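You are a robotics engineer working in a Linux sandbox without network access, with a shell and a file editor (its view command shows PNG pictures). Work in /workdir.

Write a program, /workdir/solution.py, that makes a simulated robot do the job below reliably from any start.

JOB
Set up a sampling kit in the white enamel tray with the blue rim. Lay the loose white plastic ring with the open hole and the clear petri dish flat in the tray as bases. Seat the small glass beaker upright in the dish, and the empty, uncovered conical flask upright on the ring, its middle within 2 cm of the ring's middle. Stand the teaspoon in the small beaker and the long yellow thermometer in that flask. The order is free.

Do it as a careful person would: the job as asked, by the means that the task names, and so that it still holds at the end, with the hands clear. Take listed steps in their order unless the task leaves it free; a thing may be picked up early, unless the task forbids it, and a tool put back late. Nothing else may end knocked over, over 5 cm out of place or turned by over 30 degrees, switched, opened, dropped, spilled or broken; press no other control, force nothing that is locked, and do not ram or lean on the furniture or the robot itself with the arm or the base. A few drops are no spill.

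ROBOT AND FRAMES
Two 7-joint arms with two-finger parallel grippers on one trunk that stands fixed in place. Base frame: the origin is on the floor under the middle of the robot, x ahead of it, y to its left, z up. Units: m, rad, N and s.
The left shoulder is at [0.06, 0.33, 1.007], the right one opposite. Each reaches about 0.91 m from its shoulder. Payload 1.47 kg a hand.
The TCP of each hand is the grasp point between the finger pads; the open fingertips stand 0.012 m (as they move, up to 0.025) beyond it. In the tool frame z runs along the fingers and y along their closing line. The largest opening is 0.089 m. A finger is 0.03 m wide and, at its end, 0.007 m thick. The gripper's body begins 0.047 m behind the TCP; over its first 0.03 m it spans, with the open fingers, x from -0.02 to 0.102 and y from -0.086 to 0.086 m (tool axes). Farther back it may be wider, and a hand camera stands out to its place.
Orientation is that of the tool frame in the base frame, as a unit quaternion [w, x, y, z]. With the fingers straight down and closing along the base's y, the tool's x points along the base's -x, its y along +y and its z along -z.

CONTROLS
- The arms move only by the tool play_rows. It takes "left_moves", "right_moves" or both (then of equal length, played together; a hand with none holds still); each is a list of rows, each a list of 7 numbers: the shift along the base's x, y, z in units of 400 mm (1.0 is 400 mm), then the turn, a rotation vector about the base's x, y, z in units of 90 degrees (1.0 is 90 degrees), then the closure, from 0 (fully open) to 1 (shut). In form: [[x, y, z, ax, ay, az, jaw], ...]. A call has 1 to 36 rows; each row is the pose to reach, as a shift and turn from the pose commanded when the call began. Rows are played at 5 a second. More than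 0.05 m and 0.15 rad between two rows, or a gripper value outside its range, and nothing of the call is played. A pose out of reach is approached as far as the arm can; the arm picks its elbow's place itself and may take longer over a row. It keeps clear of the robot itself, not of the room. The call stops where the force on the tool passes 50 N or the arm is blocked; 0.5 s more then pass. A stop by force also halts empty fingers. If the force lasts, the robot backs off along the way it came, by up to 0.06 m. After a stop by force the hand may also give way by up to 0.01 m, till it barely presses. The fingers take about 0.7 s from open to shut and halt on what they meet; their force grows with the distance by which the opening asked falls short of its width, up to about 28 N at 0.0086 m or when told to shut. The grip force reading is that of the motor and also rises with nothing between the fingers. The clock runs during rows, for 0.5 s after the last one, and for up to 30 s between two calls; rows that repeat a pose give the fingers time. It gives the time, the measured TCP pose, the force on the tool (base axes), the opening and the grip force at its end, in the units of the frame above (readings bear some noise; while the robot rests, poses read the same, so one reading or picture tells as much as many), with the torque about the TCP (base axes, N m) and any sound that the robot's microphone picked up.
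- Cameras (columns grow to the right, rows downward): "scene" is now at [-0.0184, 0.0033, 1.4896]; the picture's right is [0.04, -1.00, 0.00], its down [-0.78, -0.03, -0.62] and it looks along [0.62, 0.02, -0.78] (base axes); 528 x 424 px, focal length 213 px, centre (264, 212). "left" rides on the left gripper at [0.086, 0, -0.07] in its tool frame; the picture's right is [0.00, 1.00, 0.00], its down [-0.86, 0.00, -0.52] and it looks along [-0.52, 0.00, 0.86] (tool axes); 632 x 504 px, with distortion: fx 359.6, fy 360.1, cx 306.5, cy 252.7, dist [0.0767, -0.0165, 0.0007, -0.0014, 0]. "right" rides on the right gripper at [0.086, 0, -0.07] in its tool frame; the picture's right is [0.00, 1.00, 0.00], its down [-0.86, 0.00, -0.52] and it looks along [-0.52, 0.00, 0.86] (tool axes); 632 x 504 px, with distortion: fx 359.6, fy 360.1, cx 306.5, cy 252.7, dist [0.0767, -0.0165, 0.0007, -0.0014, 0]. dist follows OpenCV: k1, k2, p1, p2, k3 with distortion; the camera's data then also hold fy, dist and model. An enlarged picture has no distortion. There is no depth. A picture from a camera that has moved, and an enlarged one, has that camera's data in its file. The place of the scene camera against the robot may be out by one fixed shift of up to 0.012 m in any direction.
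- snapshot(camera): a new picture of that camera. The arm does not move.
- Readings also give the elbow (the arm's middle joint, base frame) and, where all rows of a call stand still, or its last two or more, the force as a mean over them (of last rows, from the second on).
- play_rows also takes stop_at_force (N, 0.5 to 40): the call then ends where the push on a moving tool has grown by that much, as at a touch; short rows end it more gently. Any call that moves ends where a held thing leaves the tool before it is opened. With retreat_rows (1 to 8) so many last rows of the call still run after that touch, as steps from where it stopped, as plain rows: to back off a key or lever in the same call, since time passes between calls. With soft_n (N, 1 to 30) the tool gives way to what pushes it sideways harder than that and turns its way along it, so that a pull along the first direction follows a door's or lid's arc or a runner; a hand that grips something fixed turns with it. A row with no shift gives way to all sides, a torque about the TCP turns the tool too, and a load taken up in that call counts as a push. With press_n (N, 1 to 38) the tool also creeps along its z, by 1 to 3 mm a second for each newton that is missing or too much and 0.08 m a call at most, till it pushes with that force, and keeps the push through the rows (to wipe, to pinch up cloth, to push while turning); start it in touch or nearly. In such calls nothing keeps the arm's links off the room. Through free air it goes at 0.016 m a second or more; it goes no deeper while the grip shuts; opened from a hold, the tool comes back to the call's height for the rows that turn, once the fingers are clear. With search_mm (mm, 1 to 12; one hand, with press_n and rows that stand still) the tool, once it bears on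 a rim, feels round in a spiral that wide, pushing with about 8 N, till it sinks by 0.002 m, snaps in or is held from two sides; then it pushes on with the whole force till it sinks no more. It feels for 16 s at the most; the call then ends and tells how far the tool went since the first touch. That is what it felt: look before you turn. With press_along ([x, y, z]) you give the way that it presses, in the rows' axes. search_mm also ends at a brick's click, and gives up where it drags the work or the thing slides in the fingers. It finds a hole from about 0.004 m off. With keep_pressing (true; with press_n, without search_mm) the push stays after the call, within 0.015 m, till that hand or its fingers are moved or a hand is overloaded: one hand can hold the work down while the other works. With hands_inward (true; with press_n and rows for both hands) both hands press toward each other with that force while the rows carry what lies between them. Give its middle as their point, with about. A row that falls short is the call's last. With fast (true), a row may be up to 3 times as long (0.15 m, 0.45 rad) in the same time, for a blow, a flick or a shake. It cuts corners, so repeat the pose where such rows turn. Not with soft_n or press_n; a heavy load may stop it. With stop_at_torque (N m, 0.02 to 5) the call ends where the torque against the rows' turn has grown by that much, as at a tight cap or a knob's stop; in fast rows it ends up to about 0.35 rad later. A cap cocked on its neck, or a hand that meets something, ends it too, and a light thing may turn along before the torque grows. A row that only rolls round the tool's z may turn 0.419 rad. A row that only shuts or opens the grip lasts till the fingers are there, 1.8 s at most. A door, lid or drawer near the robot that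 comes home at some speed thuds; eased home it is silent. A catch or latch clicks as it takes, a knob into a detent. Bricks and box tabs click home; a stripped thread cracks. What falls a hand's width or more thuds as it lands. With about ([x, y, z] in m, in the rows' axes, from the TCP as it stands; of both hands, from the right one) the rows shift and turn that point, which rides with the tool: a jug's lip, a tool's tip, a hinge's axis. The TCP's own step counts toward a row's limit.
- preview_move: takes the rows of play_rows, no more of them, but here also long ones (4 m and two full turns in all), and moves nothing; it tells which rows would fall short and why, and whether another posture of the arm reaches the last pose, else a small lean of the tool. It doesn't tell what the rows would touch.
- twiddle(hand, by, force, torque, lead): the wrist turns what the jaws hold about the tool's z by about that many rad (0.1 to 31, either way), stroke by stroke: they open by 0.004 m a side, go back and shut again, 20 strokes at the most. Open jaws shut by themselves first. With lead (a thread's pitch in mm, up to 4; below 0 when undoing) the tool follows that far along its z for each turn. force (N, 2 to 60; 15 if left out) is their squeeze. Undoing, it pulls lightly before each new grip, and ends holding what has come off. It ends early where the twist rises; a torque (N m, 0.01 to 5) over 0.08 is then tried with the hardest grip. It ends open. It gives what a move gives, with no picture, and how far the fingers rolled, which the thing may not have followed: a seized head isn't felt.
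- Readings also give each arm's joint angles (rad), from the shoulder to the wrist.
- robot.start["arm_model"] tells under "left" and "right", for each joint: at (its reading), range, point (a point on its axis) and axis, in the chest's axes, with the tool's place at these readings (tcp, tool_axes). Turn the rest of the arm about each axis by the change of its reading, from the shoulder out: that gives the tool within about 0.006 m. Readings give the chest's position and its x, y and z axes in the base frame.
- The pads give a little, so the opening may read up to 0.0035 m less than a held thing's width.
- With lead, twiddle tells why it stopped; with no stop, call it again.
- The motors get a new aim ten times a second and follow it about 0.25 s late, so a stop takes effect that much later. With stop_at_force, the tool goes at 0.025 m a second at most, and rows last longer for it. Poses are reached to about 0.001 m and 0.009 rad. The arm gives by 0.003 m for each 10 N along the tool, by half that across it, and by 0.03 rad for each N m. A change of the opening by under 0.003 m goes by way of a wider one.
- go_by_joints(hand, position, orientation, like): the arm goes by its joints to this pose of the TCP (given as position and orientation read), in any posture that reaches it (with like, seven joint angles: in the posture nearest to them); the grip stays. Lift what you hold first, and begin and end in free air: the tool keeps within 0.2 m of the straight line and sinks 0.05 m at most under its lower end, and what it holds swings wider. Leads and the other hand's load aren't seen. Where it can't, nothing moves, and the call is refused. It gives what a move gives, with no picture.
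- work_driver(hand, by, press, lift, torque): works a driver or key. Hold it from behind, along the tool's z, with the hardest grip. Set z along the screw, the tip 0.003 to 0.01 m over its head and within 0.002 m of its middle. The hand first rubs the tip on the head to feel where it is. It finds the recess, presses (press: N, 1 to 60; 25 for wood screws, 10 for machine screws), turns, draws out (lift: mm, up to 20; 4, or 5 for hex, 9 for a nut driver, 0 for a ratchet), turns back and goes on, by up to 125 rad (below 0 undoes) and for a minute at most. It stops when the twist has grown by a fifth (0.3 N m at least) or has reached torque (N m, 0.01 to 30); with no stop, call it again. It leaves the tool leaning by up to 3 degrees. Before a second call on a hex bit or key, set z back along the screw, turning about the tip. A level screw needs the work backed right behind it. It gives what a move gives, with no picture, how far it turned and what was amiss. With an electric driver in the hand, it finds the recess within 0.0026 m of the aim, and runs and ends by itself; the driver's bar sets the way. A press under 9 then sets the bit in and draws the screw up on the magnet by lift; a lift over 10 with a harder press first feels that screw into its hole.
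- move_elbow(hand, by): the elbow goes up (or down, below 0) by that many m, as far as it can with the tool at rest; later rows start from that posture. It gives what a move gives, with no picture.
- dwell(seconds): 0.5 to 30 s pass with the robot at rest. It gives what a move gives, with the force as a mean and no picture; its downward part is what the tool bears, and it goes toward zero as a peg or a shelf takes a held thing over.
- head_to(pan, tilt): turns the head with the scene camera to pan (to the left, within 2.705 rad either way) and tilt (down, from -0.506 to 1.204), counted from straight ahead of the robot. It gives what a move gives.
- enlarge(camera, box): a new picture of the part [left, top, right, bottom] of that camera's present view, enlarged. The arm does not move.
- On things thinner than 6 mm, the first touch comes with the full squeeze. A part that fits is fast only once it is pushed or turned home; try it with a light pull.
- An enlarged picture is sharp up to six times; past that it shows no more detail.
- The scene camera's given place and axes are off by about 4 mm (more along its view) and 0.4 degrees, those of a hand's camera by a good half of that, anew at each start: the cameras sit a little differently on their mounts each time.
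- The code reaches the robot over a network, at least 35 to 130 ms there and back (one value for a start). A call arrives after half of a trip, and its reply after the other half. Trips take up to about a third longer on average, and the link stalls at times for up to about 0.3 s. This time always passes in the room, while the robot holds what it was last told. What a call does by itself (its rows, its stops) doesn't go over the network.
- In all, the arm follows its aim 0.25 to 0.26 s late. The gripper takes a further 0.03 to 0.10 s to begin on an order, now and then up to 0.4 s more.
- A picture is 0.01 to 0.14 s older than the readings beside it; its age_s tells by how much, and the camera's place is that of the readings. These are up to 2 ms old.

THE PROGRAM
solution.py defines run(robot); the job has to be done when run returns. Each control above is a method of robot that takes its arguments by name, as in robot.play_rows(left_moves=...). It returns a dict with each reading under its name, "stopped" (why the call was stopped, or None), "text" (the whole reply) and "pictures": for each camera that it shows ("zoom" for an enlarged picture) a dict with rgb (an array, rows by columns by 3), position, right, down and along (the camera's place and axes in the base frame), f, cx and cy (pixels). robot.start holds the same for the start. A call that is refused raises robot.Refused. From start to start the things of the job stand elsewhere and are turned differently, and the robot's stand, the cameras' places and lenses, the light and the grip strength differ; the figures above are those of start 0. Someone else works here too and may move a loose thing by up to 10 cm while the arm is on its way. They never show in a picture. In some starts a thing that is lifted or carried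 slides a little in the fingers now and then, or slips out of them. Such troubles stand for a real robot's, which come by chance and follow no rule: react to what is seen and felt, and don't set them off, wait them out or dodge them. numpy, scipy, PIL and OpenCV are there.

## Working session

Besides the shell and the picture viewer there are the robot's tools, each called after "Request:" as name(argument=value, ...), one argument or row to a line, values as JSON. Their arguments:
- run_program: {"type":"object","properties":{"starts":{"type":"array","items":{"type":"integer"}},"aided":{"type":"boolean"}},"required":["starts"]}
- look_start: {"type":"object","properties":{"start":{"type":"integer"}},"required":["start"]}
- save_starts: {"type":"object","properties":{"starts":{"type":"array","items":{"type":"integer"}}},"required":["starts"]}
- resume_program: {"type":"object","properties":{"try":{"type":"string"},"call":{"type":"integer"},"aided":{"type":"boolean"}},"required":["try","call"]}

Start 0 reads:
time_s: 0.0
left_position: [0.2945, 0.1255, 1.2935]
left_orientation: [0.0, 0.0, 1.0, 0.0]
left_force: [0.1, -0.3, -0.7]
left_ft_torque: [0.02, 0.01, 0.01]
left_opening: 0.0888
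left_gripper_force: 0.0
left_joint angles: [0.761, -0.258, -0.031, 1.312, -0.009, 2.087, -2.416]
left_elbow: [0.0438, 0.3491, 1.3039]
right_position: [0.2898, -0.1364, 1.2838]
right_orientation: [0.0, 0.0, 1.0, 0.0]
right_force: [-1.1, -0.2, -0.2]
right_ft_torque: [-0.02, 0.0, -0.01]
right_opening: 0.0886
right_gripper_force: 0.1
right_joint angles: [0.833, -0.321, -0.086, 1.401, -0.031, 2.059, -2.405]
right_elbow: [0.0366, -0.3642, 1.3015]
chest position: [-0.0, 0.0001, 1.0069]
chest axes: [[1.0, 0.0, 0.0], [0.0, 1.0, 0.0], [0.0, 0.0, 1.0]]
head pan, tilt: [0.038, 0.901]
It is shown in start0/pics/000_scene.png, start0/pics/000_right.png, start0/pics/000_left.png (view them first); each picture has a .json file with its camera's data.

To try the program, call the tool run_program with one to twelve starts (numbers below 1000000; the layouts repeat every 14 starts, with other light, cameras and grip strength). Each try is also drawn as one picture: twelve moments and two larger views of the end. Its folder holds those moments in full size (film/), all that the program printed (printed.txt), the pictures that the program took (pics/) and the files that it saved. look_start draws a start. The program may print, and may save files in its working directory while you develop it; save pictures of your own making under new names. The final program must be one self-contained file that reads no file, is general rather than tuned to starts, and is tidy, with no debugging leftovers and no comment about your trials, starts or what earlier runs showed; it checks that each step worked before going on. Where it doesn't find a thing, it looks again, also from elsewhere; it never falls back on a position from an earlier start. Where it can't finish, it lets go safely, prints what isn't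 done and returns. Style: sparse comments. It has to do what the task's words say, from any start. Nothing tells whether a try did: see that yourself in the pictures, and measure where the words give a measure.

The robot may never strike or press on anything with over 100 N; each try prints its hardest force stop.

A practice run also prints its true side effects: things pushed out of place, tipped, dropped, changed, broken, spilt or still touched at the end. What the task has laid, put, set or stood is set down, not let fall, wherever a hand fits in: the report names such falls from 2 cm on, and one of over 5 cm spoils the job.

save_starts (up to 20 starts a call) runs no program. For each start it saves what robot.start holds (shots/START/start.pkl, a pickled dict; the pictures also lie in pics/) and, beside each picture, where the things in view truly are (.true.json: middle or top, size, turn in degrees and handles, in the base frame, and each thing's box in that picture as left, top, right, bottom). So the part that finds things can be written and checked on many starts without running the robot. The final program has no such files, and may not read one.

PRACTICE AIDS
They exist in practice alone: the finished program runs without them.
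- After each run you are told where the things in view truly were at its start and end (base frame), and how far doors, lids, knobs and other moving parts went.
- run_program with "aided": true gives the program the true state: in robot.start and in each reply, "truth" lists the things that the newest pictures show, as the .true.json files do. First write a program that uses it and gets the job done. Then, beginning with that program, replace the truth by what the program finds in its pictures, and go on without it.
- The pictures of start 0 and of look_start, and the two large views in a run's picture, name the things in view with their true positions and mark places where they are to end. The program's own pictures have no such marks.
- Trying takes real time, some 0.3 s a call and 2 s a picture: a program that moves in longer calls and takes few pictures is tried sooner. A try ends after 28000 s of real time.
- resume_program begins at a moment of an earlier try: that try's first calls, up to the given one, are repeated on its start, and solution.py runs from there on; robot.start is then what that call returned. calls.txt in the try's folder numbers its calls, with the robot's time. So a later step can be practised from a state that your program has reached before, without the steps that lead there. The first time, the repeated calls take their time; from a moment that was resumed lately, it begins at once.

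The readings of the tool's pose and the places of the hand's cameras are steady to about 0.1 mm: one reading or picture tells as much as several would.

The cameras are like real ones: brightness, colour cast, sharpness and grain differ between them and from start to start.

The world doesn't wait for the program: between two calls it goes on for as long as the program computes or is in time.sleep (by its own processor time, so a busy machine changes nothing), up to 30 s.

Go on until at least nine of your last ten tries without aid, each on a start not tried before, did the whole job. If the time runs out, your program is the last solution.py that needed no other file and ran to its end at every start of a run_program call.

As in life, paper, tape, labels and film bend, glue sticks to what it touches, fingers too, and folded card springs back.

```bash
cd /workdir; ls -laR . | head -50; nproc; free -g; python3 -c "import cv2, numpy, scipy; print(cv2.__version__, numpy.__version__, scipy.__version__)"; pip list 2>/dev/null
```

```text
.:
total 16
drwxr-xr-x  4 agent agent 4096 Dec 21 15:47 .
drwxr-xr-x 22 root  root  4096 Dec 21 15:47 ..
drwxr-xr-x  2 agent agent 4096 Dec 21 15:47 pics
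drwxr-xr-x  3 agent agent 4096 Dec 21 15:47 start0

./pics:
total 8
drwxr-xr-x 2 agent agent 4096 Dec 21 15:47 .
drwxr-xr-x 4 agent agent 4096 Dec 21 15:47 ..

./start0:
total 12
drwxr-xr-x 3 agent agent 4096 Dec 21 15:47 .
drwxr-xr-x 4 agent agent 4096 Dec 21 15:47 ..
drwxr-xr-x 2 agent agent 4096 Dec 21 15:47 pics

./start0/pics:
total 1180
drwxr-xr-x 2 agent agent   4096 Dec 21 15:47 .
drwxr-xr-x 3 agent agent   4096 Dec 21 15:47 ..
-rw-r--r-- 1 agent agent    272 Jan  1  1970 000_left.json
-rw-r--r-- 1 agent agent 403134 Jan  1  1970 000_left.png
-rw-r--r-- 1 agent agent    277 Jan  1  1970 000_right.json
-rw-r--r-- 1 agent agent 428805 Jan  1  1970 000_right.png
-rw-r--r-- 1 agent agent    199 Jan  1  1970 000_scene.json
-rw-r--r-- 1 agent agent 352228 Jan  1  1970 000_scene.png
2
               total        used        free      shared  buff/cache   available
Mem:               3           0           3           0           0           3
Swap:              0           0           0
4.12.0 2.3.5 1.16.1
```

View /workdir/start0/pics/000_scene.png

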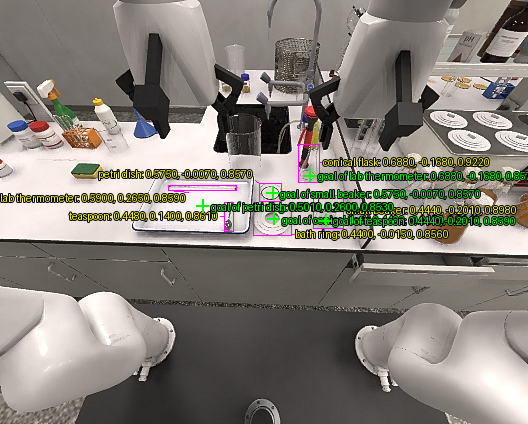

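View /workdir/start0/pics/000_right.png

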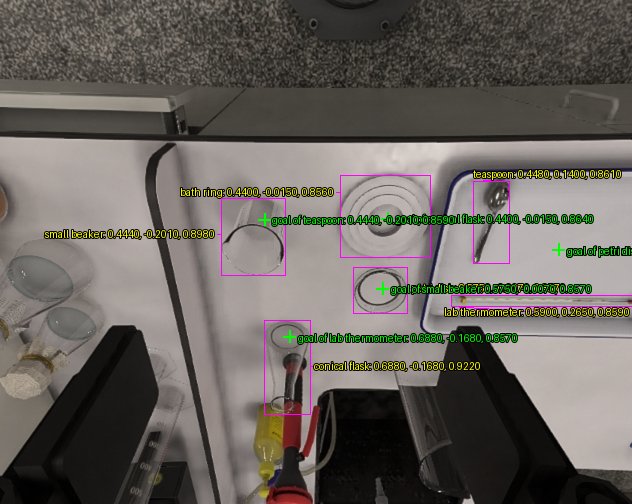

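View /workdir/start0/pics/000_left.png

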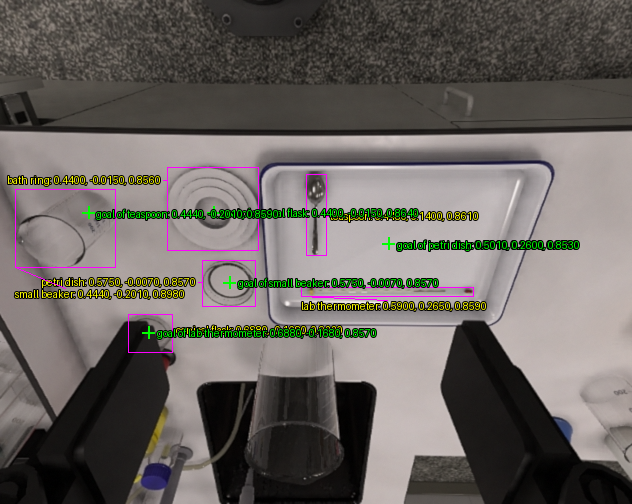

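Request:
save_starts(
  starts=[0,1,2,3,4,5,6,7,8,9,10,11,12,13],
)

```text
shots/0: start.pkl, pics/000_scene.true.json, pics/000_right.true.json, pics/000_left.true.json
shots/1: start.pkl, pics/000_scene.true.json, pics/000_right.true.json, pics/000_left.true.json
shots/2: start.pkl, pics/000_scene.true.json, pics/000_right.true.json, pics/000_left.true.json
shots/3: start.pkl, pics/000_scene.true.json, pics/000_right.true.json, pics/000_left.true.json
shots/4: start.pkl, pics/000_scene.true.json, pics/000_right.true.json, pics/000_left.true.json
shots/5: start.pkl, pics/000_scene.true.json, pics/000_right.true.json, pics/000_left.true.json
shots/6: start.pkl, pics/000_scene.true.json, pics/000_right.true.json, pics/000_left.true.json
shots/7: start.pkl, pics/000_scene.true.json, pics/000_right.true.json, pics/000_left.true.json
shots/8: start.pkl, pics/000_scene.true.json, pics/000_right.true.json, pics/000_left.true.json
shots/9: start.pkl, pics/000_scene.true.json, pics/000_right.true.json, pics/000_left.true.json
shots/10: start.pkl, pics/000_scene.true.json, pics/000_right.true.json, pics/000_left.true.json
shots/11: start.pkl, pics/000_scene.true.json, pics/000_right.true.json, pics/000_left.true.json
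shots/12: start.pkl, pics/000_scene.true.json, pics/000_right.true.json, pics/000_left.true.json
shots/13: start.pkl, pics/000_scene.true.json, pics/000_right.true.json, pics/000_left.true.json
```

```bash
cd /workdir; cat start0/pics/*.json; ls -R shots | head -30
```

```text
{"position": [0.2089, 0.1247, 1.3638], "right": [-0.0001, 1.0, 0.0004], "down": [0.8551, -0.0, 0.5185], "along": [0.5185, 0.0003, -0.8551], "f": 359.6, "cx": 306.5, "cy": 252.7, "fy": 360.1, "dist": [0.0767, -0.0165, 0.0007, -0.0014, 0], "model": "radial", "age_s": 0.025}{"position": [0.2046, -0.1367, 1.3549], "right": [0.0001, 1.0, -0.0003], "down": [0.8552, -0.0001, 0.5183], "along": [0.5183, -0.0003, -0.8552], "f": 359.6, "cx": 306.5, "cy": 252.7, "fy": 360.1, "dist": [0.0767, -0.0165, 0.0007, -0.0014, 0], "model": "radial", "age_s": 0.044}{"position": [-0.0184, 0.0033, 1.4896], "right": [0.0389, -0.9992, 0.0], "down": [-0.7833, -0.0305, -0.6209], "along": [0.6204, 0.0241, -0.7839], "f": 213.4, "cx": 264.0, "cy": 212.0, "age_s": 0.038}shots:
0
1
10
11
12
13
2
3
4
5
6
7
8
9

shots/0:
pics
start.pkl

shots/0/pics:
000_left.json
000_left.png
000_left.true.json
000_right.json
000_right.png
000_right.true.json
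000_scene.json
000_scene.png
000_scene.true.json
```

```bash
cd /workdir; cat shots/0/pics/000_scene.true.json; echo; cat shots/0/pics/000_left.true.json; echo; python3 -c "
import pickle
d=pickle.load(open('shots/0/start.pkl','rb'))
for k,v in d.items():
    if k=='pictures':
        for c,p in v.items(): print(c,{a:(b.shape if hasattr(b,'shape') and b.size>10 else b) for a,b in p.items()})
    else: print(k,repr(v))
"
```

```text
{"time_s": 0.0, "things": [{"name": "bath ring", "centre": [0.44, -0.015, 0.856], "size": [0.138, 0.138, 0.013], "yaw": -180.0, "tilt": 0, "foot_top_z": [0.85, 0.863], "box": [253, 205, 291, 235]}, {"name": "enamel tray", "top": [0.501, 0.26, 0.853], "size": [0.22, 0.32], "yaw": -180.0}, {"name": "petri dish", "centre": [0.575, -0.007, 0.857], "size": [0.088, 0.088, 0.014], "yaw": -166.0, "tilt": 0, "foot_top_z": [0.85, 0.864], "box": [259, 183, 281, 201]}, {"name": "small beaker", "centre": [0.444, -0.201, 0.898], "size": [0.077, 0.075, 0.096], "yaw": 83.0, "tilt": 0, "foot_top_z": [0.85, 0.946], "box": [313, 195, 343, 228]}, {"name": "conical flask", "centre": [0.688, -0.168, 0.922], "size": [0.084, 0.084, 0.145], "yaw": -115.0, "tilt": 0, "foot_top_z": [0.85, 0.995], "box": [298, 144, 319, 182]}, {"name": "teaspoon", "centre": [0.448, 0.14, 0.861], "size": [0.14, 0.029, 0.014], "yaw": -180.0, "tilt": 0, "foot_top_z": [0.854, 0.868], "handles": [[0.468, 0.14, 0.861]], "box": [224, 202, 233, 231]}, {"name": "lab thermometer", "centre": [0.59, 0.265, 0.859], "size": [0.3, 0.011, 0.011], "yaw": -90.0, "tilt": 0, "foot_top_z": [0.854, 0.865], "box": [168, 185, 236, 190]}]}
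{"time_s": 0.0, "things": [{"name": "bath ring", "centre": [0.44, -0.015, 0.856], "size": [0.138, 0.138, 0.013], "yaw": -180.0, "tilt": 0, "foot_top_z": [0.85, 0.863], "box": [167, 167, 258, 250]}, {"name": "enamel tray", "top": [0.501, 0.26, 0.853], "size": [0.22, 0.32], "yaw": -180.0}, {"name": "petri dish", "centre": [0.575, -0.007, 0.857], "size": [0.088, 0.088, 0.014], "yaw": -166.0, "tilt": 0, "foot_top_z": [0.85, 0.864], "box": [202, 260, 255, 306]}, {"name": "small beaker", "centre": [0.444, -0.201, 0.898], "size": [0.077, 0.075, 0.096], "yaw": 83.0, "tilt": 0, "foot_top_z": [0.85, 0.946], "box": [15, 189, 115, 267]}, {"name": "conical flask", "centre": [0.688, -0.168, 0.922], "size": [0.084, 0.084, 0.145], "yaw": -115.0, "tilt": 0, "foot_top_z": [0.85, 0.995], "box": [128, 314, 172, 352]}, {"name": "teaspoon", "centre": [0.448, 0.14, 0.861], "size": [0.14, 0.029, 0.014], "yaw": -180.0, "tilt": 0, "foot_top_z": [0.854, 0.868], "handles": [[0.468, 0.14, 0.861]], "box": [306, 174, 326, 255]}, {"name": "lab thermometer", "centre": [0.59, 0.265, 0.859], "size": [0.3, 0.011, 0.011], "yaw": -90.0, "tilt": 0, "foot_top_z": [0.854, 0.865], "box": [301, 287, 473, 296]}]}
stopped None
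text 'time_s: 0.0\nleft_position: [0.2945, 0.1255, 1.2935]\nleft_orientation: [0.0, 0.0, 1.0, 0.0]\nleft_force: [0.1, -0.3, -0.7]\nleft_ft_torque: [0.02, 0.01, 0.01]\nleft_opening: 0.0888\nleft_gripper_force: 0.0\nleft_joint angles: [0.761, -0.258, -0.031, 1.312, -0.009, 2.087, -2.416]\nleft_elbow: [0.0438, 0.3491, 1.3039]\nright_position: [0.2898, -0.1364, 1.2838]\nright_orientation: [0.0, 0.0, 1.0, 0.0]\nright_force: [-1.1, -0.2, -0.2]\nright_ft_torque: [-0.02, 0.0, -0.01]\nright_opening: 0.0886\nright_gripper_force: 0.1\nright_joint angles: [0.833, -0.321, -0.086, 1.401, -0.031, 2.059, -2.405]\nright_elbow: [0.0366, -0.3642, 1.3015]\nchest position: [-0.0, 0.0001, 1.0069]\nchest axes: [[1.0, 0.0, 0.0], [0.0, 1.0, 0.0], [0.0, 0.0, 1.0]]\nhead pan, tilt: [0.038, 0.901]'
time_s 0.0
left_position [0.2945, 0.1255, 1.2935]
left_orientation [0.0, 0.0, 1.0, 0.0]
left_force [0.1, -0.3, -0.7]
left_ft_torque [0.02, 0.01, 0.01]
left_opening 0.0888
left_gripper_force 0.0
left_joint angles [0.761, -0.258, -0.031, 1.312, -0.009, 2.087, -2.416]
left_elbow [0.0438, 0.3491, 1.3039]
right_position [0.2898, -0.1364, 1.2838]
right_orientation [0.0, 0.0, 1.0, 0.0]
right_force [-1.1, -0.2, -0.2]
right_ft_torque [-0.02, 0.0, -0.01]
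right_opening 0.0886
right_gripper_force 0.1
right_joint angles [0.833, -0.321, -0.086, 1.401, -0.031, 2.059, -2.405]
right_elbow [0.0366, -0.3642, 1.3015]
chest position [-0.0, 0.0001, 1.0069]
chest axes [[1.0, 0.0, 0.0], [0.0, 1.0, 0.0], [0.0, 0.0, 1.0]]
head pan, tilt [0.038, 0.901]
scene {'position': array([-0.0184,  0.0033,  1.4896]), 'right': array([ 0.0389, -0.9992,  0.    ]), 'down': array([-0.7833, -0.0305, -0.6209]), 'along': array([ 0.6204,  0.0241, -0.7839]), 'f': 213.4, 'cx': 264.0, 'cy': 212.0, 'age_s': 0.038, 'rgb': (424, 528, 3)}
right {'position': array([ 0.2046, -0.1367,  1.3549]), 'right': array([ 1.e-04,  1.e+00, -3.e-04]), 'down': array([ 8.552e-01, -1.000e-04,  5.183e-01]), 'along': array([ 5.183e-01, -3.000e-04, -8.552e-01]), 'f': 359.6, 'cx': 306.5, 'cy': 252.7, 'fy': 360.1, 'dist': array([ 0.0767, -0.0165,  0.0007, -0.0014,  0.    ]), 'model': 'radial', 'age_s': 0.044, 'rgb': (504, 632, 3)}
left {'position': array([0.2089, 0.1247, 1.3638]), 'right': array([-1.e-04,  1.e+00,  4.e-04]), 'down': array([ 0.8551, -0.    ,  0.5185]), 'along': array([ 5.185e-01,  3.000e-04, -8.551e-01]), 'f': 359.6, 'cx': 306.5, 'cy': 252.7, 'fy': 360.1, 'dist': array([ 0.0767, -0.0165,  0.0007, -0.0014,  0.    ]), 'model': 'radial', 'age_s': 0.025, 'rgb': (504, 632, 3)}
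arm_model {'left': {'at': [0.76149, -0.25883, -0.03124, 1.31266, -0.00908, 2.08776, -2.41484], 'range': [[-3.05433, 3.05433], [-2.02458, 2.05949], [-3.05433, 3.05433], [-0.05236, 3.15905], [-3.05433, 3.05433], [-1.65806, 3.10669], [-3.05433, 3.05433]], 'point': [[0.06, 0.33, 0.0], [0.06, 0.33, 0.0], [0.0057, 0.3818, 0.2832], [0.0436, 0.348, 0.2967], [0.2379, 0.1761, 0.5333], [0.2379, 0.1761, 0.5333], [0.2947, 0.1256, 0.4363]], 'axis': [[0.0, 0.0, -1.0], [0.69, 0.7238, 0.0], [0.1853, -0.1767, -0.9667], [0.6678, 0.7443, -0.008], [-0.6497, 0.5776, -0.4942], [0.6644, 0.7473, -0.0001], [0.0001, 0.0, 1.0]], 'slides': [False, False, False, False, False, False, False], 'tcp': [0.2947, 0.1256, 0.2865], 'tool_axes': [[-1.0, 0.0001, 0.0001], [0.0001, 1.0, 0.0], [-0.0001, 0.0, -1.0]]}, 'right': {'at': [0.83235, -0.32062, -0.08604, 1.4022, -0.03089, 2.05914, -2.40471], 'range': [[-3.05433, 3.05433], [-2.02458, 2.05949], [-3.05433, 3.05433], [-0.05236, 3.15905], [-3.05433, 3.05433], [-1.65806, 3.10669], [-3.05433, 3.05433]], 'point': [[0.06, -0.33, 0.0], [0.06, -0.33, 0.0], [-0.0021, -0.3983, 0.2781], [0.0346, -0.3646, 0.2946], [0.2334, -0.1876, 0.5235], [0.2334, -0.1876, 0.5235], [0.2897, -0.1366, 0.4265]], 'axis': [[0.0, 0.0, 1.0], [-0.7396, 0.6731, 0.0], [-0.2121, -0.2331, 0.9491], [-0.6819, 0.7309, 0.0271], [0.6545, 0.5932, 0.4688], [-0.6715, 0.741, -0.0002], [-0.0002, -0.0004, -1.0]], 'slides': [False, False, False, False, False, False, False], 'tcp': [0.2897, -0.1366, 0.2767], 'tool_axes': [[-1.0, 0.0005, 0.0002], [0.0005, 1.0, -0.0004], [-0.0002, -0.0004, -1.0]]}}
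```

```bash
cd /workdir; python3 -c "
import json
for s in range(14):
    print('---',s)
    seen={}
    for c in ['scene','left','right']:
        t=json.load(open(f'shots/{s}/pics/000_{c}.true.json'))
        items=t if isinstance(t,list) else t.get('things',t)
        for o in items:
            seen[o['name']]=o
    for n,o in sorted(seen.items()):
        print({k:v for k,v in o.items() if k not in ('box',)})
"; python3 -c "
import cv2,numpy as np
ims=[cv2.imread(f'/workdir/shots/{s}/pics/000_scene.png') for s in range(14)]
for k in range(0,14,6):
    a=ims[k:k+6]
    while len(a)<6:a.append(np.zeros_like(ims[0]))
    cv2.imwrite(f'/workdir/pics/scene{k}.png',np.vstack([np.hstack(a[:3]),np.hstack(a[3:])]))
"
```

```text
--- 0
{'name': 'bath ring', 'centre': [0.44, -0.015, 0.856], 'size': [0.138, 0.138, 0.013], 'yaw': -180.0, 'tilt': 0, 'foot_top_z': [0.85, 0.863]}
{'name': 'conical flask', 'centre': [0.688, -0.168, 0.922], 'size': [0.084, 0.084, 0.145], 'yaw': -115.0, 'tilt': 0, 'foot_top_z': [0.85, 0.995]}
{'name': 'enamel tray', 'top': [0.501, 0.26, 0.853], 'size': [0.22, 0.32], 'yaw': -180.0}
{'name': 'lab thermometer', 'centre': [0.59, 0.265, 0.859], 'size': [0.3, 0.011, 0.011], 'yaw': -90.0, 'tilt': 0, 'foot_top_z': [0.854, 0.865]}
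{'name': 'petri dish', 'centre': [0.575, -0.007, 0.857], 'size': [0.088, 0.088, 0.014], 'yaw': -166.0, 'tilt': 0, 'foot_top_z': [0.85, 0.864]}
{'name': 'small beaker', 'centre': [0.444, -0.201, 0.898], 'size': [0.077, 0.075, 0.096], 'yaw': 83.0, 'tilt': 0, 'foot_top_z': [0.85, 0.946]}
{'name': 'teaspoon', 'centre': [0.448, 0.14, 0.861], 'size': [0.14, 0.029, 0.014], 'yaw': -180.0, 'tilt': 0, 'foot_top_z': [0.854, 0.868], 'handles': [[0.468, 0.14, 0.861]]}
--- 1
{'name': 'bath ring', 'centre': [0.429, -0.065, 0.856], 'size': [0.138, 0.138, 0.013], 'yaw': 177.0, 'tilt': 0, 'foot_top_z': [0.85, 0.863]}
{'name': 'conical flask', 'centre': [0.705, -0.233, 0.922], 'size': [0.084, 0.084, 0.145], 'yaw': -164.0, 'tilt': 0, 'foot_top_z': [0.85, 0.995]}
{'name': 'enamel tray', 'top': [0.551, 0.315, 0.853], 'size': [0.22, 0.32], 'yaw': 180.0}
{'name': 'lab thermometer', 'centre': [0.64, 0.32, 0.859], 'size': [0.3, 0.011, 0.011], 'yaw': -90.0, 'tilt': 0, 'foot_top_z': [0.854, 0.865]}
{'name': 'petri dish', 'centre': [0.584, -0.184, 0.857], 'size': [0.088, 0.088, 0.014], 'yaw': 76.0, 'tilt': 0, 'foot_top_z': [0.85, 0.864]}
{'name': 'small beaker', 'centre': [0.414, -0.233, 0.898], 'size': [0.077, 0.075, 0.096], 'yaw': 179.0, 'tilt': 0, 'foot_top_z': [0.85, 0.946]}
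{'name': 'teaspoon', 'centre': [0.498, 0.195, 0.861], 'size': [0.14, 0.029, 0.014], 'yaw': 180.0, 'tilt': 0, 'foot_top_z': [0.854, 0.868], 'handles': [[0.518, 0.195, 0.861]]}
--- 2
{'name': 'bath ring', 'centre': [0.44, -0.071, 0.856], 'size': [0.138, 0.138, 0.013], 'yaw': 180.0, 'tilt': 0, 'foot_top_z': [0.85, 0.863]}
{'name': 'conical flask', 'centre': [0.653, -0.221, 0.922], 'size': [0.084, 0.084, 0.145], 'yaw': 107.0, 'tilt': 0, 'foot_top_z': [0.85, 0.995]}
{'name': 'enamel tray', 'top': [0.501, 0.204, 0.853], 'size': [0.22, 0.32], 'yaw': 180.0}
{'name': 'lab thermometer', 'centre': [0.59, 0.209, 0.859], 'size': [0.3, 0.011, 0.011], 'yaw': -90.0, 'tilt': 0, 'foot_top_z': [0.854, 0.865]}
{'name': 'petri dish', 'centre': [0.583, -0.062, 0.857], 'size': [0.088, 0.088, 0.014], 'yaw': -82.0, 'tilt': 0, 'foot_top_z': [0.85, 0.864]}
{'name': 'small beaker', 'centre': [0.535, -0.244, 0.898], 'size': [0.077, 0.075, 0.096], 'yaw': 97.0, 'tilt': 0, 'foot_top_z': [0.85, 0.946]}
{'name': 'teaspoon', 'centre': [0.448, 0.084, 0.861], 'size': [0.14, 0.029, 0.014], 'yaw': 180.0, 'tilt': 0, 'foot_top_z': [0.854, 0.868], 'handles': [[0.468, 0.084, 0.861]]}
--- 3
{'name': 'bath ring', 'centre': [0.56, -0.168, 0.856], 'size': [0.138, 0.138, 0.013], 'yaw': 85.0, 'tilt': 0, 'foot_top_z': [0.85, 0.863]}
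{'name': 'conical flask', 'centre': [0.745, -0.205, 0.922], 'size': [0.084, 0.084, 0.145], 'yaw': 108.0, 'tilt': 0, 'foot_top_z': [0.85, 0.995]}
{'name': 'enamel tray', 'centre': [0.551, 0.3, 0.868], 'size': [0.28, 0.388, 0.036], 'yaw': 180.0, 'tilt': 0, 'foot_top_z': [0.85, 0.886]}
{'name': 'lab thermometer', 'centre': [0.64, 0.305, 0.859], 'size': [0.3, 0.011, 0.011], 'yaw': -90.0, 'tilt': 0, 'foot_top_z': [0.854, 0.865]}
{'name': 'petri dish', 'centre': [0.642, 0.025, 0.857], 'size': [0.088, 0.088, 0.014], 'yaw': -67.0, 'tilt': 0, 'foot_top_z': [0.85, 0.864]}
{'name': 'small beaker', 'centre': [0.417, -0.256, 0.898], 'size': [0.077, 0.075, 0.096], 'yaw': -104.0, 'tilt': 0, 'foot_top_z': [0.85, 0.946]}
{'name': 'teaspoon', 'centre': [0.498, 0.18, 0.861], 'size': [0.14, 0.029, 0.014], 'yaw': 180.0, 'tilt': 0, 'foot_top_z': [0.854, 0.868], 'handles': [[0.518, 0.18, 0.861]]}
--- 4
{'name': 'bath ring', 'centre': [0.408, -0.11, 0.856], 'size': [0.138, 0.138, 0.013], 'yaw': 180.0, 'tilt': 0, 'foot_top_z': [0.85, 0.863]}
{'name': 'conical flask', 'centre': [0.598, -0.256, 0.922], 'size': [0.084, 0.084, 0.145], 'yaw': -70.0, 'tilt': 0, 'foot_top_z': [0.85, 0.995]}
{'name': 'enamel tray', 'centre': [0.469, 0.165, 0.868], 'size': [0.28, 0.388, 0.036], 'yaw': 180.0, 'tilt': 0, 'foot_top_z': [0.85, 0.886]}
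{'name': 'lab thermometer', 'centre': [0.558, 0.17, 0.859], 'size': [0.3, 0.011, 0.011], 'yaw': -90.0, 'tilt': 0, 'foot_top_z': [0.854, 0.865]}
{'name': 'large beaker', 'centre': [0.718, 0.013, 0.95], 'size': [0.148, 0.144, 0.199], 'yaw': -168.0, 'tilt': 0, 'foot_top_z': [0.85, 1.049]}
{'name': 'petri dish', 'centre': [0.554, -0.115, 0.857], 'size': [0.088, 0.088, 0.014], 'yaw': -164.0, 'tilt': 0, 'foot_top_z': [0.85, 0.864]}
{'name': 'small beaker', 'centre': [0.385, -0.255, 0.898], 'size': [0.077, 0.075, 0.096], 'yaw': -136.0, 'tilt': 0, 'foot_top_z': [0.85, 0.946]}
{'name': 'teaspoon', 'centre': [0.416, 0.045, 0.861], 'size': [0.14, 0.029, 0.014], 'yaw': 180.0, 'tilt': 0, 'foot_top_z': [0.854, 0.868], 'handles': [[0.436, 0.045, 0.861]]}
--- 5
{'name': 'bath ring', 'centre': [0.451, -0.06, 0.856], 'size': [0.138, 0.138, 0.013], 'yaw': 180.0, 'tilt': 0, 'foot_top_z': [0.85, 0.863]}
{'name': 'conical flask', 'centre': [0.695, -0.178, 0.922], 'size': [0.084, 0.084, 0.145], 'yaw': -102.0, 'tilt': 0, 'foot_top_z': [0.85, 0.995]}
{'name': 'enamel tray', 'centre': [0.512, 0.215, 0.868], 'size': [0.28, 0.388, 0.036], 'yaw': 180.0, 'tilt': 0, 'foot_top_z': [0.85, 0.886]}
{'name': 'lab thermometer', 'centre': [0.601, 0.22, 0.859], 'size': [0.3, 0.011, 0.011], 'yaw': -90.0, 'tilt': 0, 'foot_top_z': [0.854, 0.865]}
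{'name': 'petri dish', 'centre': [0.611, -0.06, 0.857], 'size': [0.088, 0.088, 0.014], 'yaw': 180.0, 'tilt': 0, 'foot_top_z': [0.85, 0.864]}
{'name': 'small beaker', 'centre': [0.509, -0.218, 0.898], 'size': [0.077, 0.075, 0.096], 'yaw': -56.0, 'tilt': 0, 'foot_top_z': [0.85, 0.946]}
{'name': 'teaspoon', 'centre': [0.459, 0.095, 0.861], 'size': [0.14, 0.029, 0.014], 'yaw': 180.0, 'tilt': 0, 'foot_top_z': [0.854, 0.868], 'handles': [[0.479, 0.095, 0.861]]}
--- 6
{'name': 'bath ring', 'centre': [0.44, 0.046, 0.856], 'size': [0.138, 0.138, 0.013], 'yaw': -180.0, 'tilt': 0, 'foot_top_z': [0.85, 0.863]}
{'name': 'conical flask', 'centre': [0.64, -0.157, 0.922], 'size': [0.084, 0.084, 0.145], 'yaw': -74.0, 'tilt': 0, 'foot_top_z': [0.85, 0.995]}
{'name': 'enamel tray', 'top': [0.501, 0.321, 0.853], 'size': [0.22, 0.32], 'yaw': -180.0}
{'name': 'lab thermometer', 'centre': [0.59, 0.326, 0.859], 'size': [0.3, 0.011, 0.011], 'yaw': -90.0, 'tilt': 0, 'foot_top_z': [0.854, 0.865]}
{'name': 'petri dish', 'centre': [0.672, 0.004, 0.857], 'size': [0.088, 0.088, 0.014], 'yaw': -12.0, 'tilt': 0, 'foot_top_z': [0.85, 0.864]}
{'name': 'small beaker', 'centre': [0.443, -0.164, 0.898], 'size': [0.077, 0.075, 0.096], 'yaw': 71.0, 'tilt': 0, 'foot_top_z': [0.85, 0.946]}
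{'name': 'teaspoon', 'centre': [0.448, 0.201, 0.861], 'size': [0.14, 0.029, 0.014], 'yaw': -180.0, 'tilt': 0, 'foot_top_z': [0.854, 0.868], 'handles': [[0.468, 0.201, 0.861]]}
--- 7
{'name': 'bath ring', 'centre': [0.44, -0.061, 0.856], 'size': [0.138, 0.138, 0.013], 'yaw': 180.0, 'tilt': 0, 'foot_top_z': [0.85, 0.863]}
{'name': 'conical flask', 'centre': [0.643, -0.235, 0.922], 'size': [0.084, 0.084, 0.145], 'yaw': 83.0, 'tilt': 0, 'foot_top_z': [0.85, 0.995]}
{'name': 'enamel tray', 'centre': [0.501, 0.214, 0.868], 'size': [0.28, 0.388, 0.036], 'yaw': 180.0, 'tilt': 0, 'foot_top_z': [0.85, 0.886]}
{'name': 'eyewash dust cap', 'centre': [0.757, -0.155, 1.102], 'handles': [[0.786, -0.131, 1.1]], 'moves': 'turns', 'axis': [0.63, -0.78, 0.0], 'pivot': [0.727, -0.179, 1.1], 'now': -0.0, 'shut_open': [0.0, 110.0]}
{'name': 'eyewash lever', 'centre': [0.738, -0.124, 1.002], 'handles': [[0.736, -0.12, 0.985]], 'moves': 'turns', 'axis': [-0.86, -0.5, 0.0], 'pivot': [0.744, -0.134, 1.036], 'now': 0.0, 'shut_open': [0.0, 16.0]}
{'name': 'lab thermometer', 'centre': [0.59, 0.219, 0.859], 'size': [0.3, 0.011, 0.011], 'yaw': -90.0, 'tilt': 0, 'foot_top_z': [0.854, 0.865]}
{'name': 'large beaker', 'centre': [0.75, 0.062, 0.95], 'size': [0.148, 0.144, 0.199], 'yaw': -168.0, 'tilt': 0, 'foot_top_z': [0.85, 1.049]}
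{'name': 'petri dish', 'centre': [0.6, -0.061, 0.857], 'size': [0.088, 0.088, 0.014], 'yaw': 180.0, 'tilt': 0, 'foot_top_z': [0.85, 0.864]}
{'name': 'small beaker', 'centre': [0.525, -0.214, 0.898], 'size': [0.077, 0.075, 0.096], 'yaw': 178.0, 'tilt': 0, 'foot_top_z': [0.85, 0.946]}
{'name': 'teaspoon', 'centre': [0.448, 0.094, 0.861], 'size': [0.14, 0.029, 0.014], 'yaw': 180.0, 'tilt': 0, 'foot_top_z': [0.854, 0.868], 'handles': [[0.468, 0.094, 0.861]]}
--- 8
{'name': 'bath ring', 'centre': [0.411, -0.01, 0.856], 'size': [0.138, 0.138, 0.013], 'yaw': 180.0, 'tilt': 0, 'foot_top_z': [0.85, 0.863]}
{'name': 'conical flask', 'centre': [0.691, -0.126, 0.922], 'size': [0.084, 0.084, 0.145], 'yaw': -26.0, 'tilt': 0, 'foot_top_z': [0.85, 0.995]}
{'name': 'enamel tray', 'top': [0.472, 0.265, 0.853], 'size': [0.22, 0.32], 'yaw': 180.0}
{'name': 'lab thermometer', 'centre': [0.561, 0.27, 0.859], 'size': [0.3, 0.011, 0.011], 'yaw': -90.0, 'tilt': 0, 'foot_top_z': [0.854, 0.865]}
{'name': 'petri dish', 'centre': [0.54, 0.002, 0.857], 'size': [0.088, 0.088, 0.014], 'yaw': -1.0, 'tilt': 0, 'foot_top_z': [0.85, 0.864]}
{'name': 'small beaker', 'centre': [0.54, -0.16, 0.898], 'size': [0.077, 0.075, 0.096], 'yaw': -132.0, 'tilt': 0, 'foot_top_z': [0.85, 0.946]}
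{'name': 'teaspoon', 'centre': [0.419, 0.145, 0.861], 'size': [0.14, 0.029, 0.014], 'yaw': 180.0, 'tilt': 0, 'foot_top_z': [0.854, 0.868], 'handles': [[0.439, 0.145, 0.861]]}
--- 9
{'name': 'bath ring', 'centre': [0.468, 0.003, 0.856], 'size': [0.138, 0.138, 0.013], 'yaw': -1.0, 'tilt': 0, 'foot_top_z': [0.85, 0.863]}
{'name': 'conical flask', 'centre': [0.607, -0.13, 0.922], 'size': [0.084, 0.084, 0.145], 'yaw': -5.0, 'tilt': 0, 'foot_top_z': [0.85, 0.995]}
{'name': 'enamel tray', 'top': [0.551, 0.292, 0.853], 'size': [0.22, 0.32], 'yaw': 180.0}
{'name': 'lab thermometer', 'centre': [0.64, 0.297, 0.859], 'size': [0.3, 0.011, 0.011], 'yaw': -90.0, 'tilt': 0, 'foot_top_z': [0.854, 0.865]}
{'name': 'petri dish', 'centre': [0.631, 0.021, 0.857], 'size': [0.088, 0.088, 0.014], 'yaw': 104.0, 'tilt': 0, 'foot_top_z': [0.85, 0.864]}
{'name': 'small beaker', 'centre': [0.446, -0.217, 0.898], 'size': [0.077, 0.075, 0.096], 'yaw': 65.0, 'tilt': 0, 'foot_top_z': [0.85, 0.946]}
{'name': 'teaspoon', 'centre': [0.498, 0.172, 0.861], 'size': [0.14, 0.029, 0.014], 'yaw': 180.0, 'tilt': 0, 'foot_top_z': [0.854, 0.868], 'handles': [[0.518, 0.172, 0.861]]}
--- 10
{'name': 'bath ring', 'centre': [0.426, -0.01, 0.856], 'size': [0.138, 0.138, 0.013], 'yaw': 180.0, 'tilt': 0, 'foot_top_z': [0.85, 0.863]}
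{'name': 'conical flask', 'centre': [0.66, -0.165, 0.922], 'size': [0.084, 0.084, 0.145], 'yaw': 162.0, 'tilt': 0, 'foot_top_z': [0.85, 0.995]}
{'name': 'enamel tray', 'centre': [0.487, 0.265, 0.868], 'size': [0.28, 0.388, 0.036], 'yaw': 180.0, 'tilt': 0, 'foot_top_z': [0.85, 0.886]}
{'name': 'lab thermometer', 'centre': [0.576, 0.27, 0.859], 'size': [0.3, 0.011, 0.011], 'yaw': -90.0, 'tilt': 0, 'foot_top_z': [0.854, 0.865]}
{'name': 'large water flask', 'centre': [0.574, -0.425, 0.938], 'size': [0.105, 0.105, 0.176], 'yaw': -157.0, 'tilt': 0, 'foot_top_z': [0.85, 1.026]}
{'name': 'paper cover', 'centre': [0.454, -0.504, 1.013], 'size': [0.05, 0.05, 0.054], 'yaw': -177.0, 'tilt': 0, 'foot_top_z': [0.986, 1.04]}
{'name': 'petri dish', 'centre': [0.577, -0.035, 0.857], 'size': [0.088, 0.088, 0.014], 'yaw': 84.0, 'tilt': 0, 'foot_top_z': [0.85, 0.864]}
{'name': 'small beaker', 'centre': [0.455, -0.164, 0.898], 'size': [0.077, 0.075, 0.096], 'yaw': 100.0, 'tilt': 0, 'foot_top_z': [0.85, 0.946]}
{'name': 'teaspoon', 'centre': [0.434, 0.145, 0.861], 'size': [0.14, 0.029, 0.014], 'yaw': 180.0, 'tilt': 0, 'foot_top_z': [0.854, 0.868], 'handles': [[0.454, 0.145, 0.861]]}
--- 11
{'name': 'bath ring', 'centre': [0.404, -0.06, 0.856], 'size': [0.138, 0.138, 0.013], 'yaw': 180.0, 'tilt': 0, 'foot_top_z': [0.85, 0.863]}
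{'name': 'conical flask', 'centre': [0.634, -0.186, 0.922], 'size': [0.084, 0.084, 0.145], 'yaw': 169.0, 'tilt': 0, 'foot_top_z': [0.85, 0.995]}
{'name': 'enamel tray', 'top': [0.465, 0.215, 0.853], 'size': [0.22, 0.32], 'yaw': 180.0}
{'name': 'eyewash dust cap', 'centre': [0.757, -0.105, 1.102], 'handles': [[0.786, -0.081, 1.1]], 'moves': 'turns', 'axis': [0.63, -0.78, 0.0], 'pivot': [0.727, -0.129, 1.1], 'now': -0.0, 'shut_open': [0.0, 110.0]}
{'name': 'lab thermometer', 'centre': [0.554, 0.22, 0.859], 'size': [0.3, 0.011, 0.011], 'yaw': -90.0, 'tilt': 0, 'foot_top_z': [0.854, 0.865]}
{'name': 'paper cover', 'centre': [0.404, -0.554, 1.013], 'size': [0.05, 0.05, 0.054], 'yaw': -177.0, 'tilt': 0, 'foot_top_z': [0.986, 1.04]}
{'name': 'petri dish', 'centre': [0.564, -0.06, 0.857], 'size': [0.088, 0.088, 0.014], 'yaw': 180.0, 'tilt': 0, 'foot_top_z': [0.85, 0.864]}
{'name': 'small beaker', 'centre': [0.458, -0.206, 0.898], 'size': [0.077, 0.075, 0.096], 'yaw': 131.0, 'tilt': 0, 'foot_top_z': [0.85, 0.946]}
{'name': 'teaspoon', 'centre': [0.412, 0.095, 0.861], 'size': [0.14, 0.029, 0.014], 'yaw': 180.0, 'tilt': 0, 'foot_top_z': [0.854, 0.868], 'handles': [[0.432, 0.095, 0.861]]}
--- 12
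{'name': 'bath ring', 'centre': [0.44, -0.011, 0.856], 'size': [0.138, 0.138, 0.013], 'yaw': 180.0, 'tilt': 0, 'foot_top_z': [0.85, 0.863]}
{'name': 'conical flask', 'centre': [0.671, -0.13, 0.922], 'size': [0.084, 0.084, 0.145], 'yaw': 154.0, 'tilt': 0, 'foot_top_z': [0.85, 0.995]}
{'name': 'enamel tray', 'centre': [0.501, 0.264, 0.868], 'size': [0.28, 0.388, 0.036], 'yaw': 180.0, 'tilt': 0, 'foot_top_z': [0.85, 0.886]}
{'name': 'eyewash dust cap', 'centre': [0.757, -0.155, 1.102], 'handles': [[0.786, -0.131, 1.1]], 'moves': 'turns', 'axis': [0.63, -0.78, 0.0], 'pivot': [0.727, -0.179, 1.1], 'now': -0.0, 'shut_open': [0.0, 110.0]}
{'name': 'eyewash lever', 'centre': [0.738, -0.124, 1.002], 'handles': [[0.736, -0.12, 0.985]], 'moves': 'turns', 'axis': [-0.86, -0.5, 0.0], 'pivot': [0.744, -0.134, 1.036], 'now': 0.0, 'shut_open': [0.0, 16.0]}
{'name': 'lab thermometer', 'centre': [0.59, 0.269, 0.859], 'size': [0.3, 0.011, 0.011], 'yaw': -90.0, 'tilt': 0, 'foot_top_z': [0.854, 0.865]}
{'name': 'petri dish', 'centre': [0.6, 0.011, 0.857], 'size': [0.088, 0.088, 0.014], 'yaw': 177.0, 'tilt': 0, 'foot_top_z': [0.85, 0.864]}
{'name': 'small beaker', 'centre': [0.526, -0.249, 0.898], 'size': [0.077, 0.075, 0.096], 'yaw': -137.0, 'tilt': 0, 'foot_top_z': [0.85, 0.946]}
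{'name': 'teaspoon', 'centre': [0.448, 0.144, 0.861], 'size': [0.14, 0.029, 0.014], 'yaw': 180.0, 'tilt': 0, 'foot_top_z': [0.854, 0.868], 'handles': [[0.468, 0.144, 0.861]]}
--- 13
{'name': 'bath ring', 'centre': [0.49, -0.035, 0.856], 'size': [0.138, 0.138, 0.013], 'yaw': 180.0, 'tilt': 0, 'foot_top_z': [0.85, 0.863]}
{'name': 'conical flask', 'centre': [0.723, -0.173, 0.922], 'size': [0.084, 0.084, 0.145], 'yaw': -166.0, 'tilt': 0, 'foot_top_z': [0.85, 0.995]}
{'name': 'enamel tray', 'centre': [0.551, 0.24, 0.868], 'size': [0.28, 0.388, 0.036], 'yaw': 180.0, 'tilt': 0, 'foot_top_z': [0.85, 0.886]}
{'name': 'lab thermometer', 'centre': [0.64, 0.245, 0.859], 'size': [0.3, 0.011, 0.011], 'yaw': -90.0, 'tilt': 0, 'foot_top_z': [0.854, 0.865]}
{'name': 'paper cover', 'centre': [0.454, -0.554, 1.013], 'size': [0.05, 0.05, 0.054], 'yaw': -177.0, 'tilt': 0, 'foot_top_z': [0.986, 1.04]}
{'name': 'petri dish', 'centre': [0.537, -0.187, 0.857], 'size': [0.088, 0.088, 0.014], 'yaw': 78.0, 'tilt': 0, 'foot_top_z': [0.85, 0.864]}
{'name': 'small beaker', 'centre': [0.419, -0.217, 0.898], 'size': [0.077, 0.075, 0.096], 'yaw': -51.0, 'tilt': 0, 'foot_top_z': [0.85, 0.946]}
{'name': 'teaspoon', 'centre': [0.498, 0.12, 0.861], 'size': [0.14, 0.029, 0.014], 'yaw': 180.0, 'tilt': 0, 'foot_top_z': [0.854, 0.868], 'handles': [[0.518, 0.12, 0.861]]}
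```

View /workdir/pics/scene0.png

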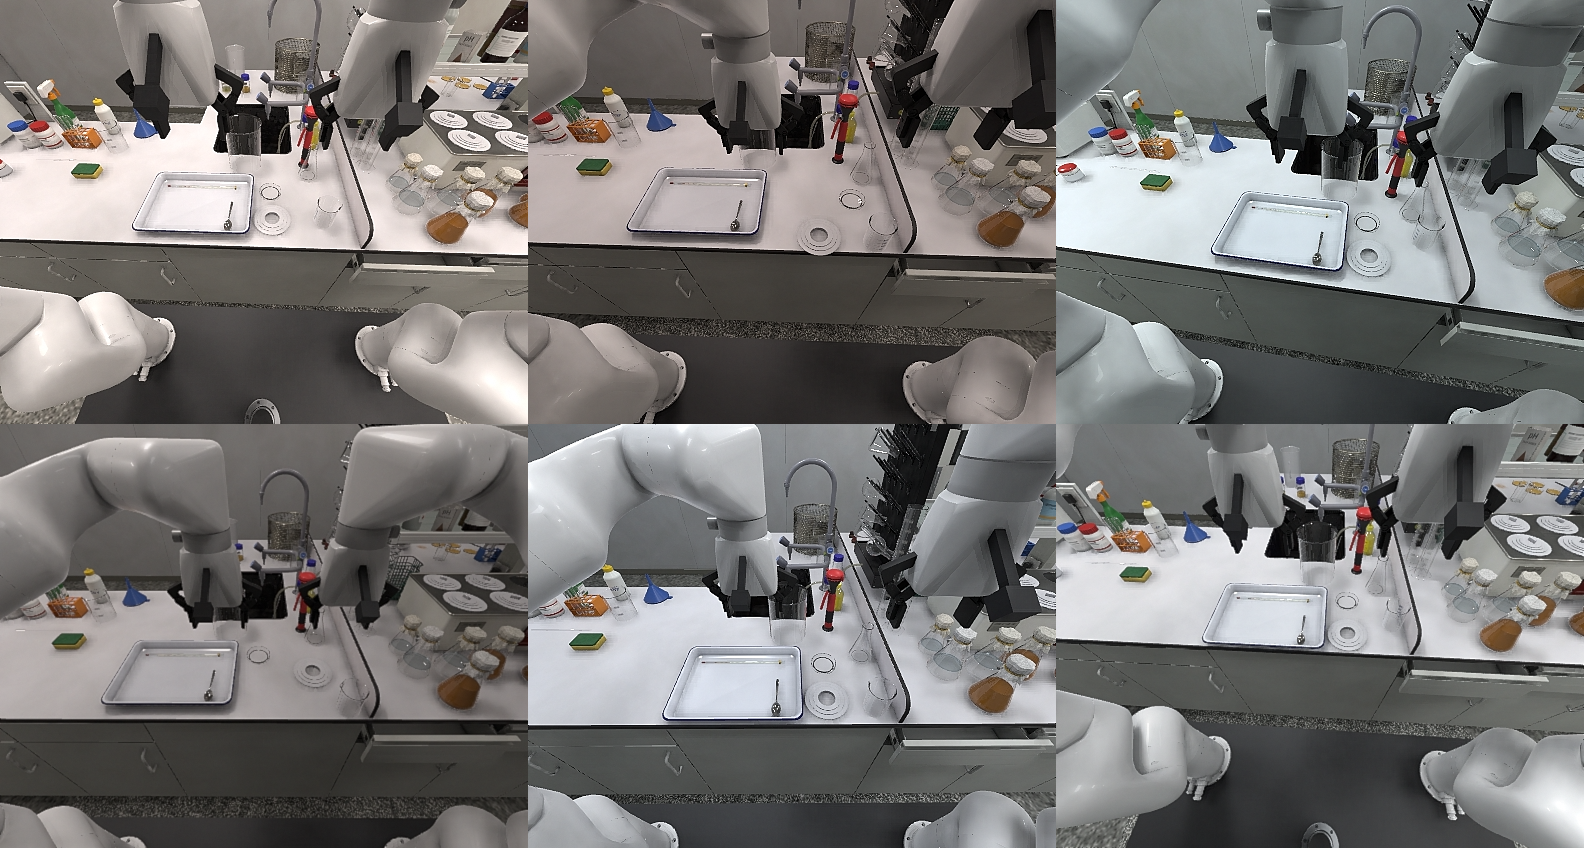

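View /workdir/pics/scene6.png

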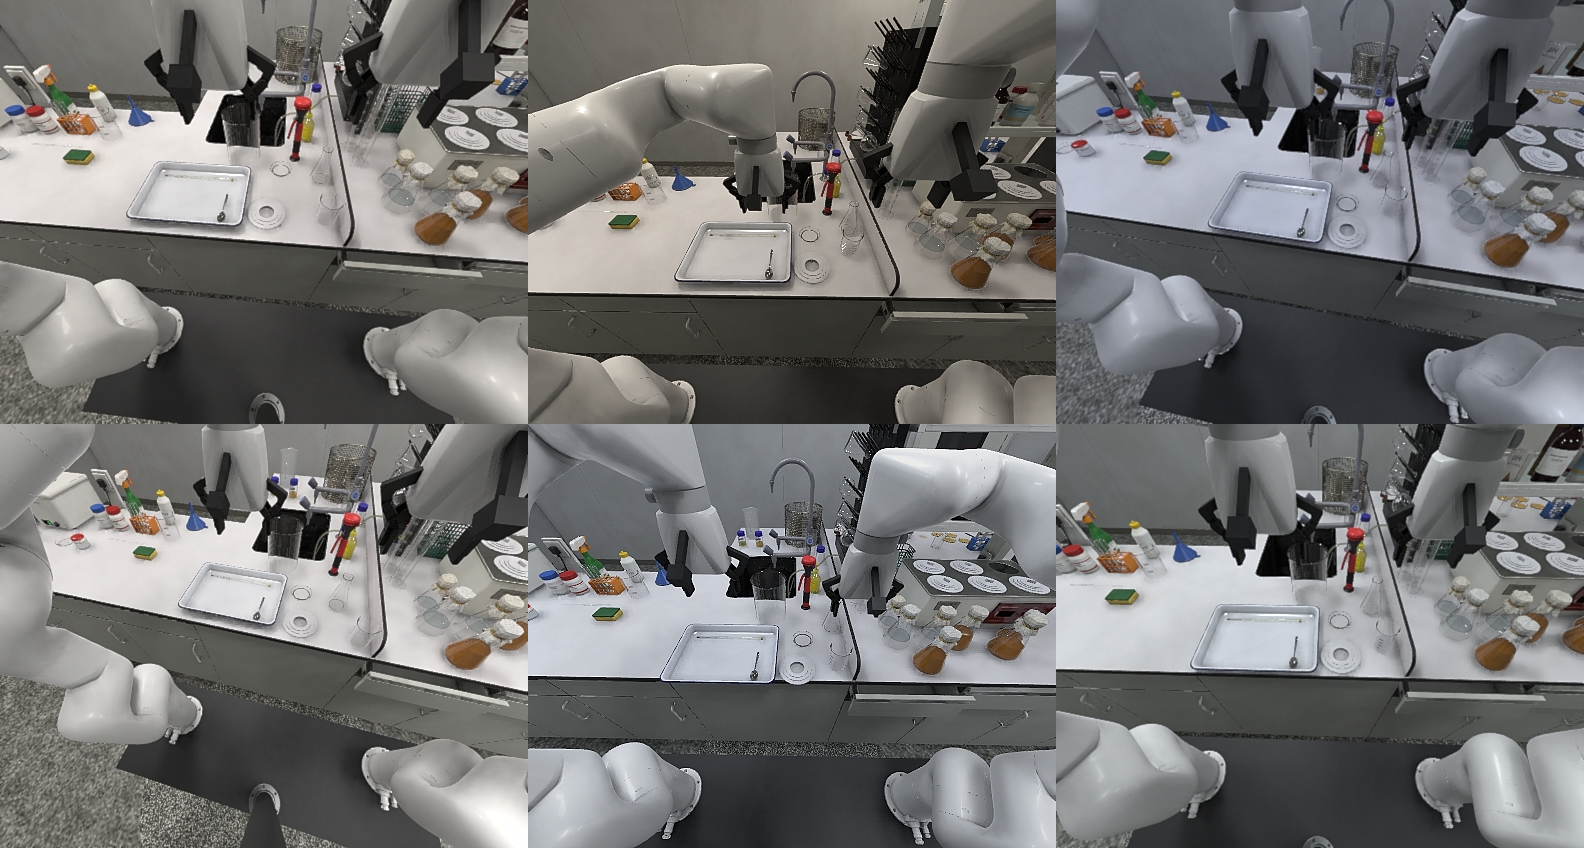

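Request:
look_start(
  start=3,
)

```text
time_s: 0.0
left_position: [0.3803, 0.0931, 1.214]
left_orientation: [0.0, 0.0, 1.0, 0.0]
left_force: [-0.6, -0.2, 0.0]
left_ft_torque: [0.02, -0.02, 0.03]
left_opening: 0.0887
left_gripper_force: 0.0
left_joint angles: [0.616, -0.152, 0.017, 1.484, 0.002, 1.808, -2.508]
left_elbow: [0.0664, 0.3273, 1.3063]
right_position: [0.3644, -0.1432, 1.2254]
right_orientation: [0.0, 0.0, 1.0, 0.0]
right_force: [-0.5, 0.2, 0.3]
right_ft_torque: [0.01, 0.02, 0.02]
right_opening: 0.0888
right_gripper_force: 0.1
right_joint angles: [1.107, -0.3, -0.41, 1.557, -0.124, 1.859, -2.464]
right_elbow: [0.0598, -0.3758, 1.3029]
chest position: [0.0001, 0.0001, 1.0071]
chest axes: [[1.0, -0.0004, 0.0], [0.0004, 1.0, 0.0], [0.0, 0.0, 1.0]]
head pan, tilt: [-0.003, 0.693]
pictures: runs/002_start3/pics/000_scene.png, runs/002_start3/pics/000_right.png, runs/002_start3/pics/000_left.png
```

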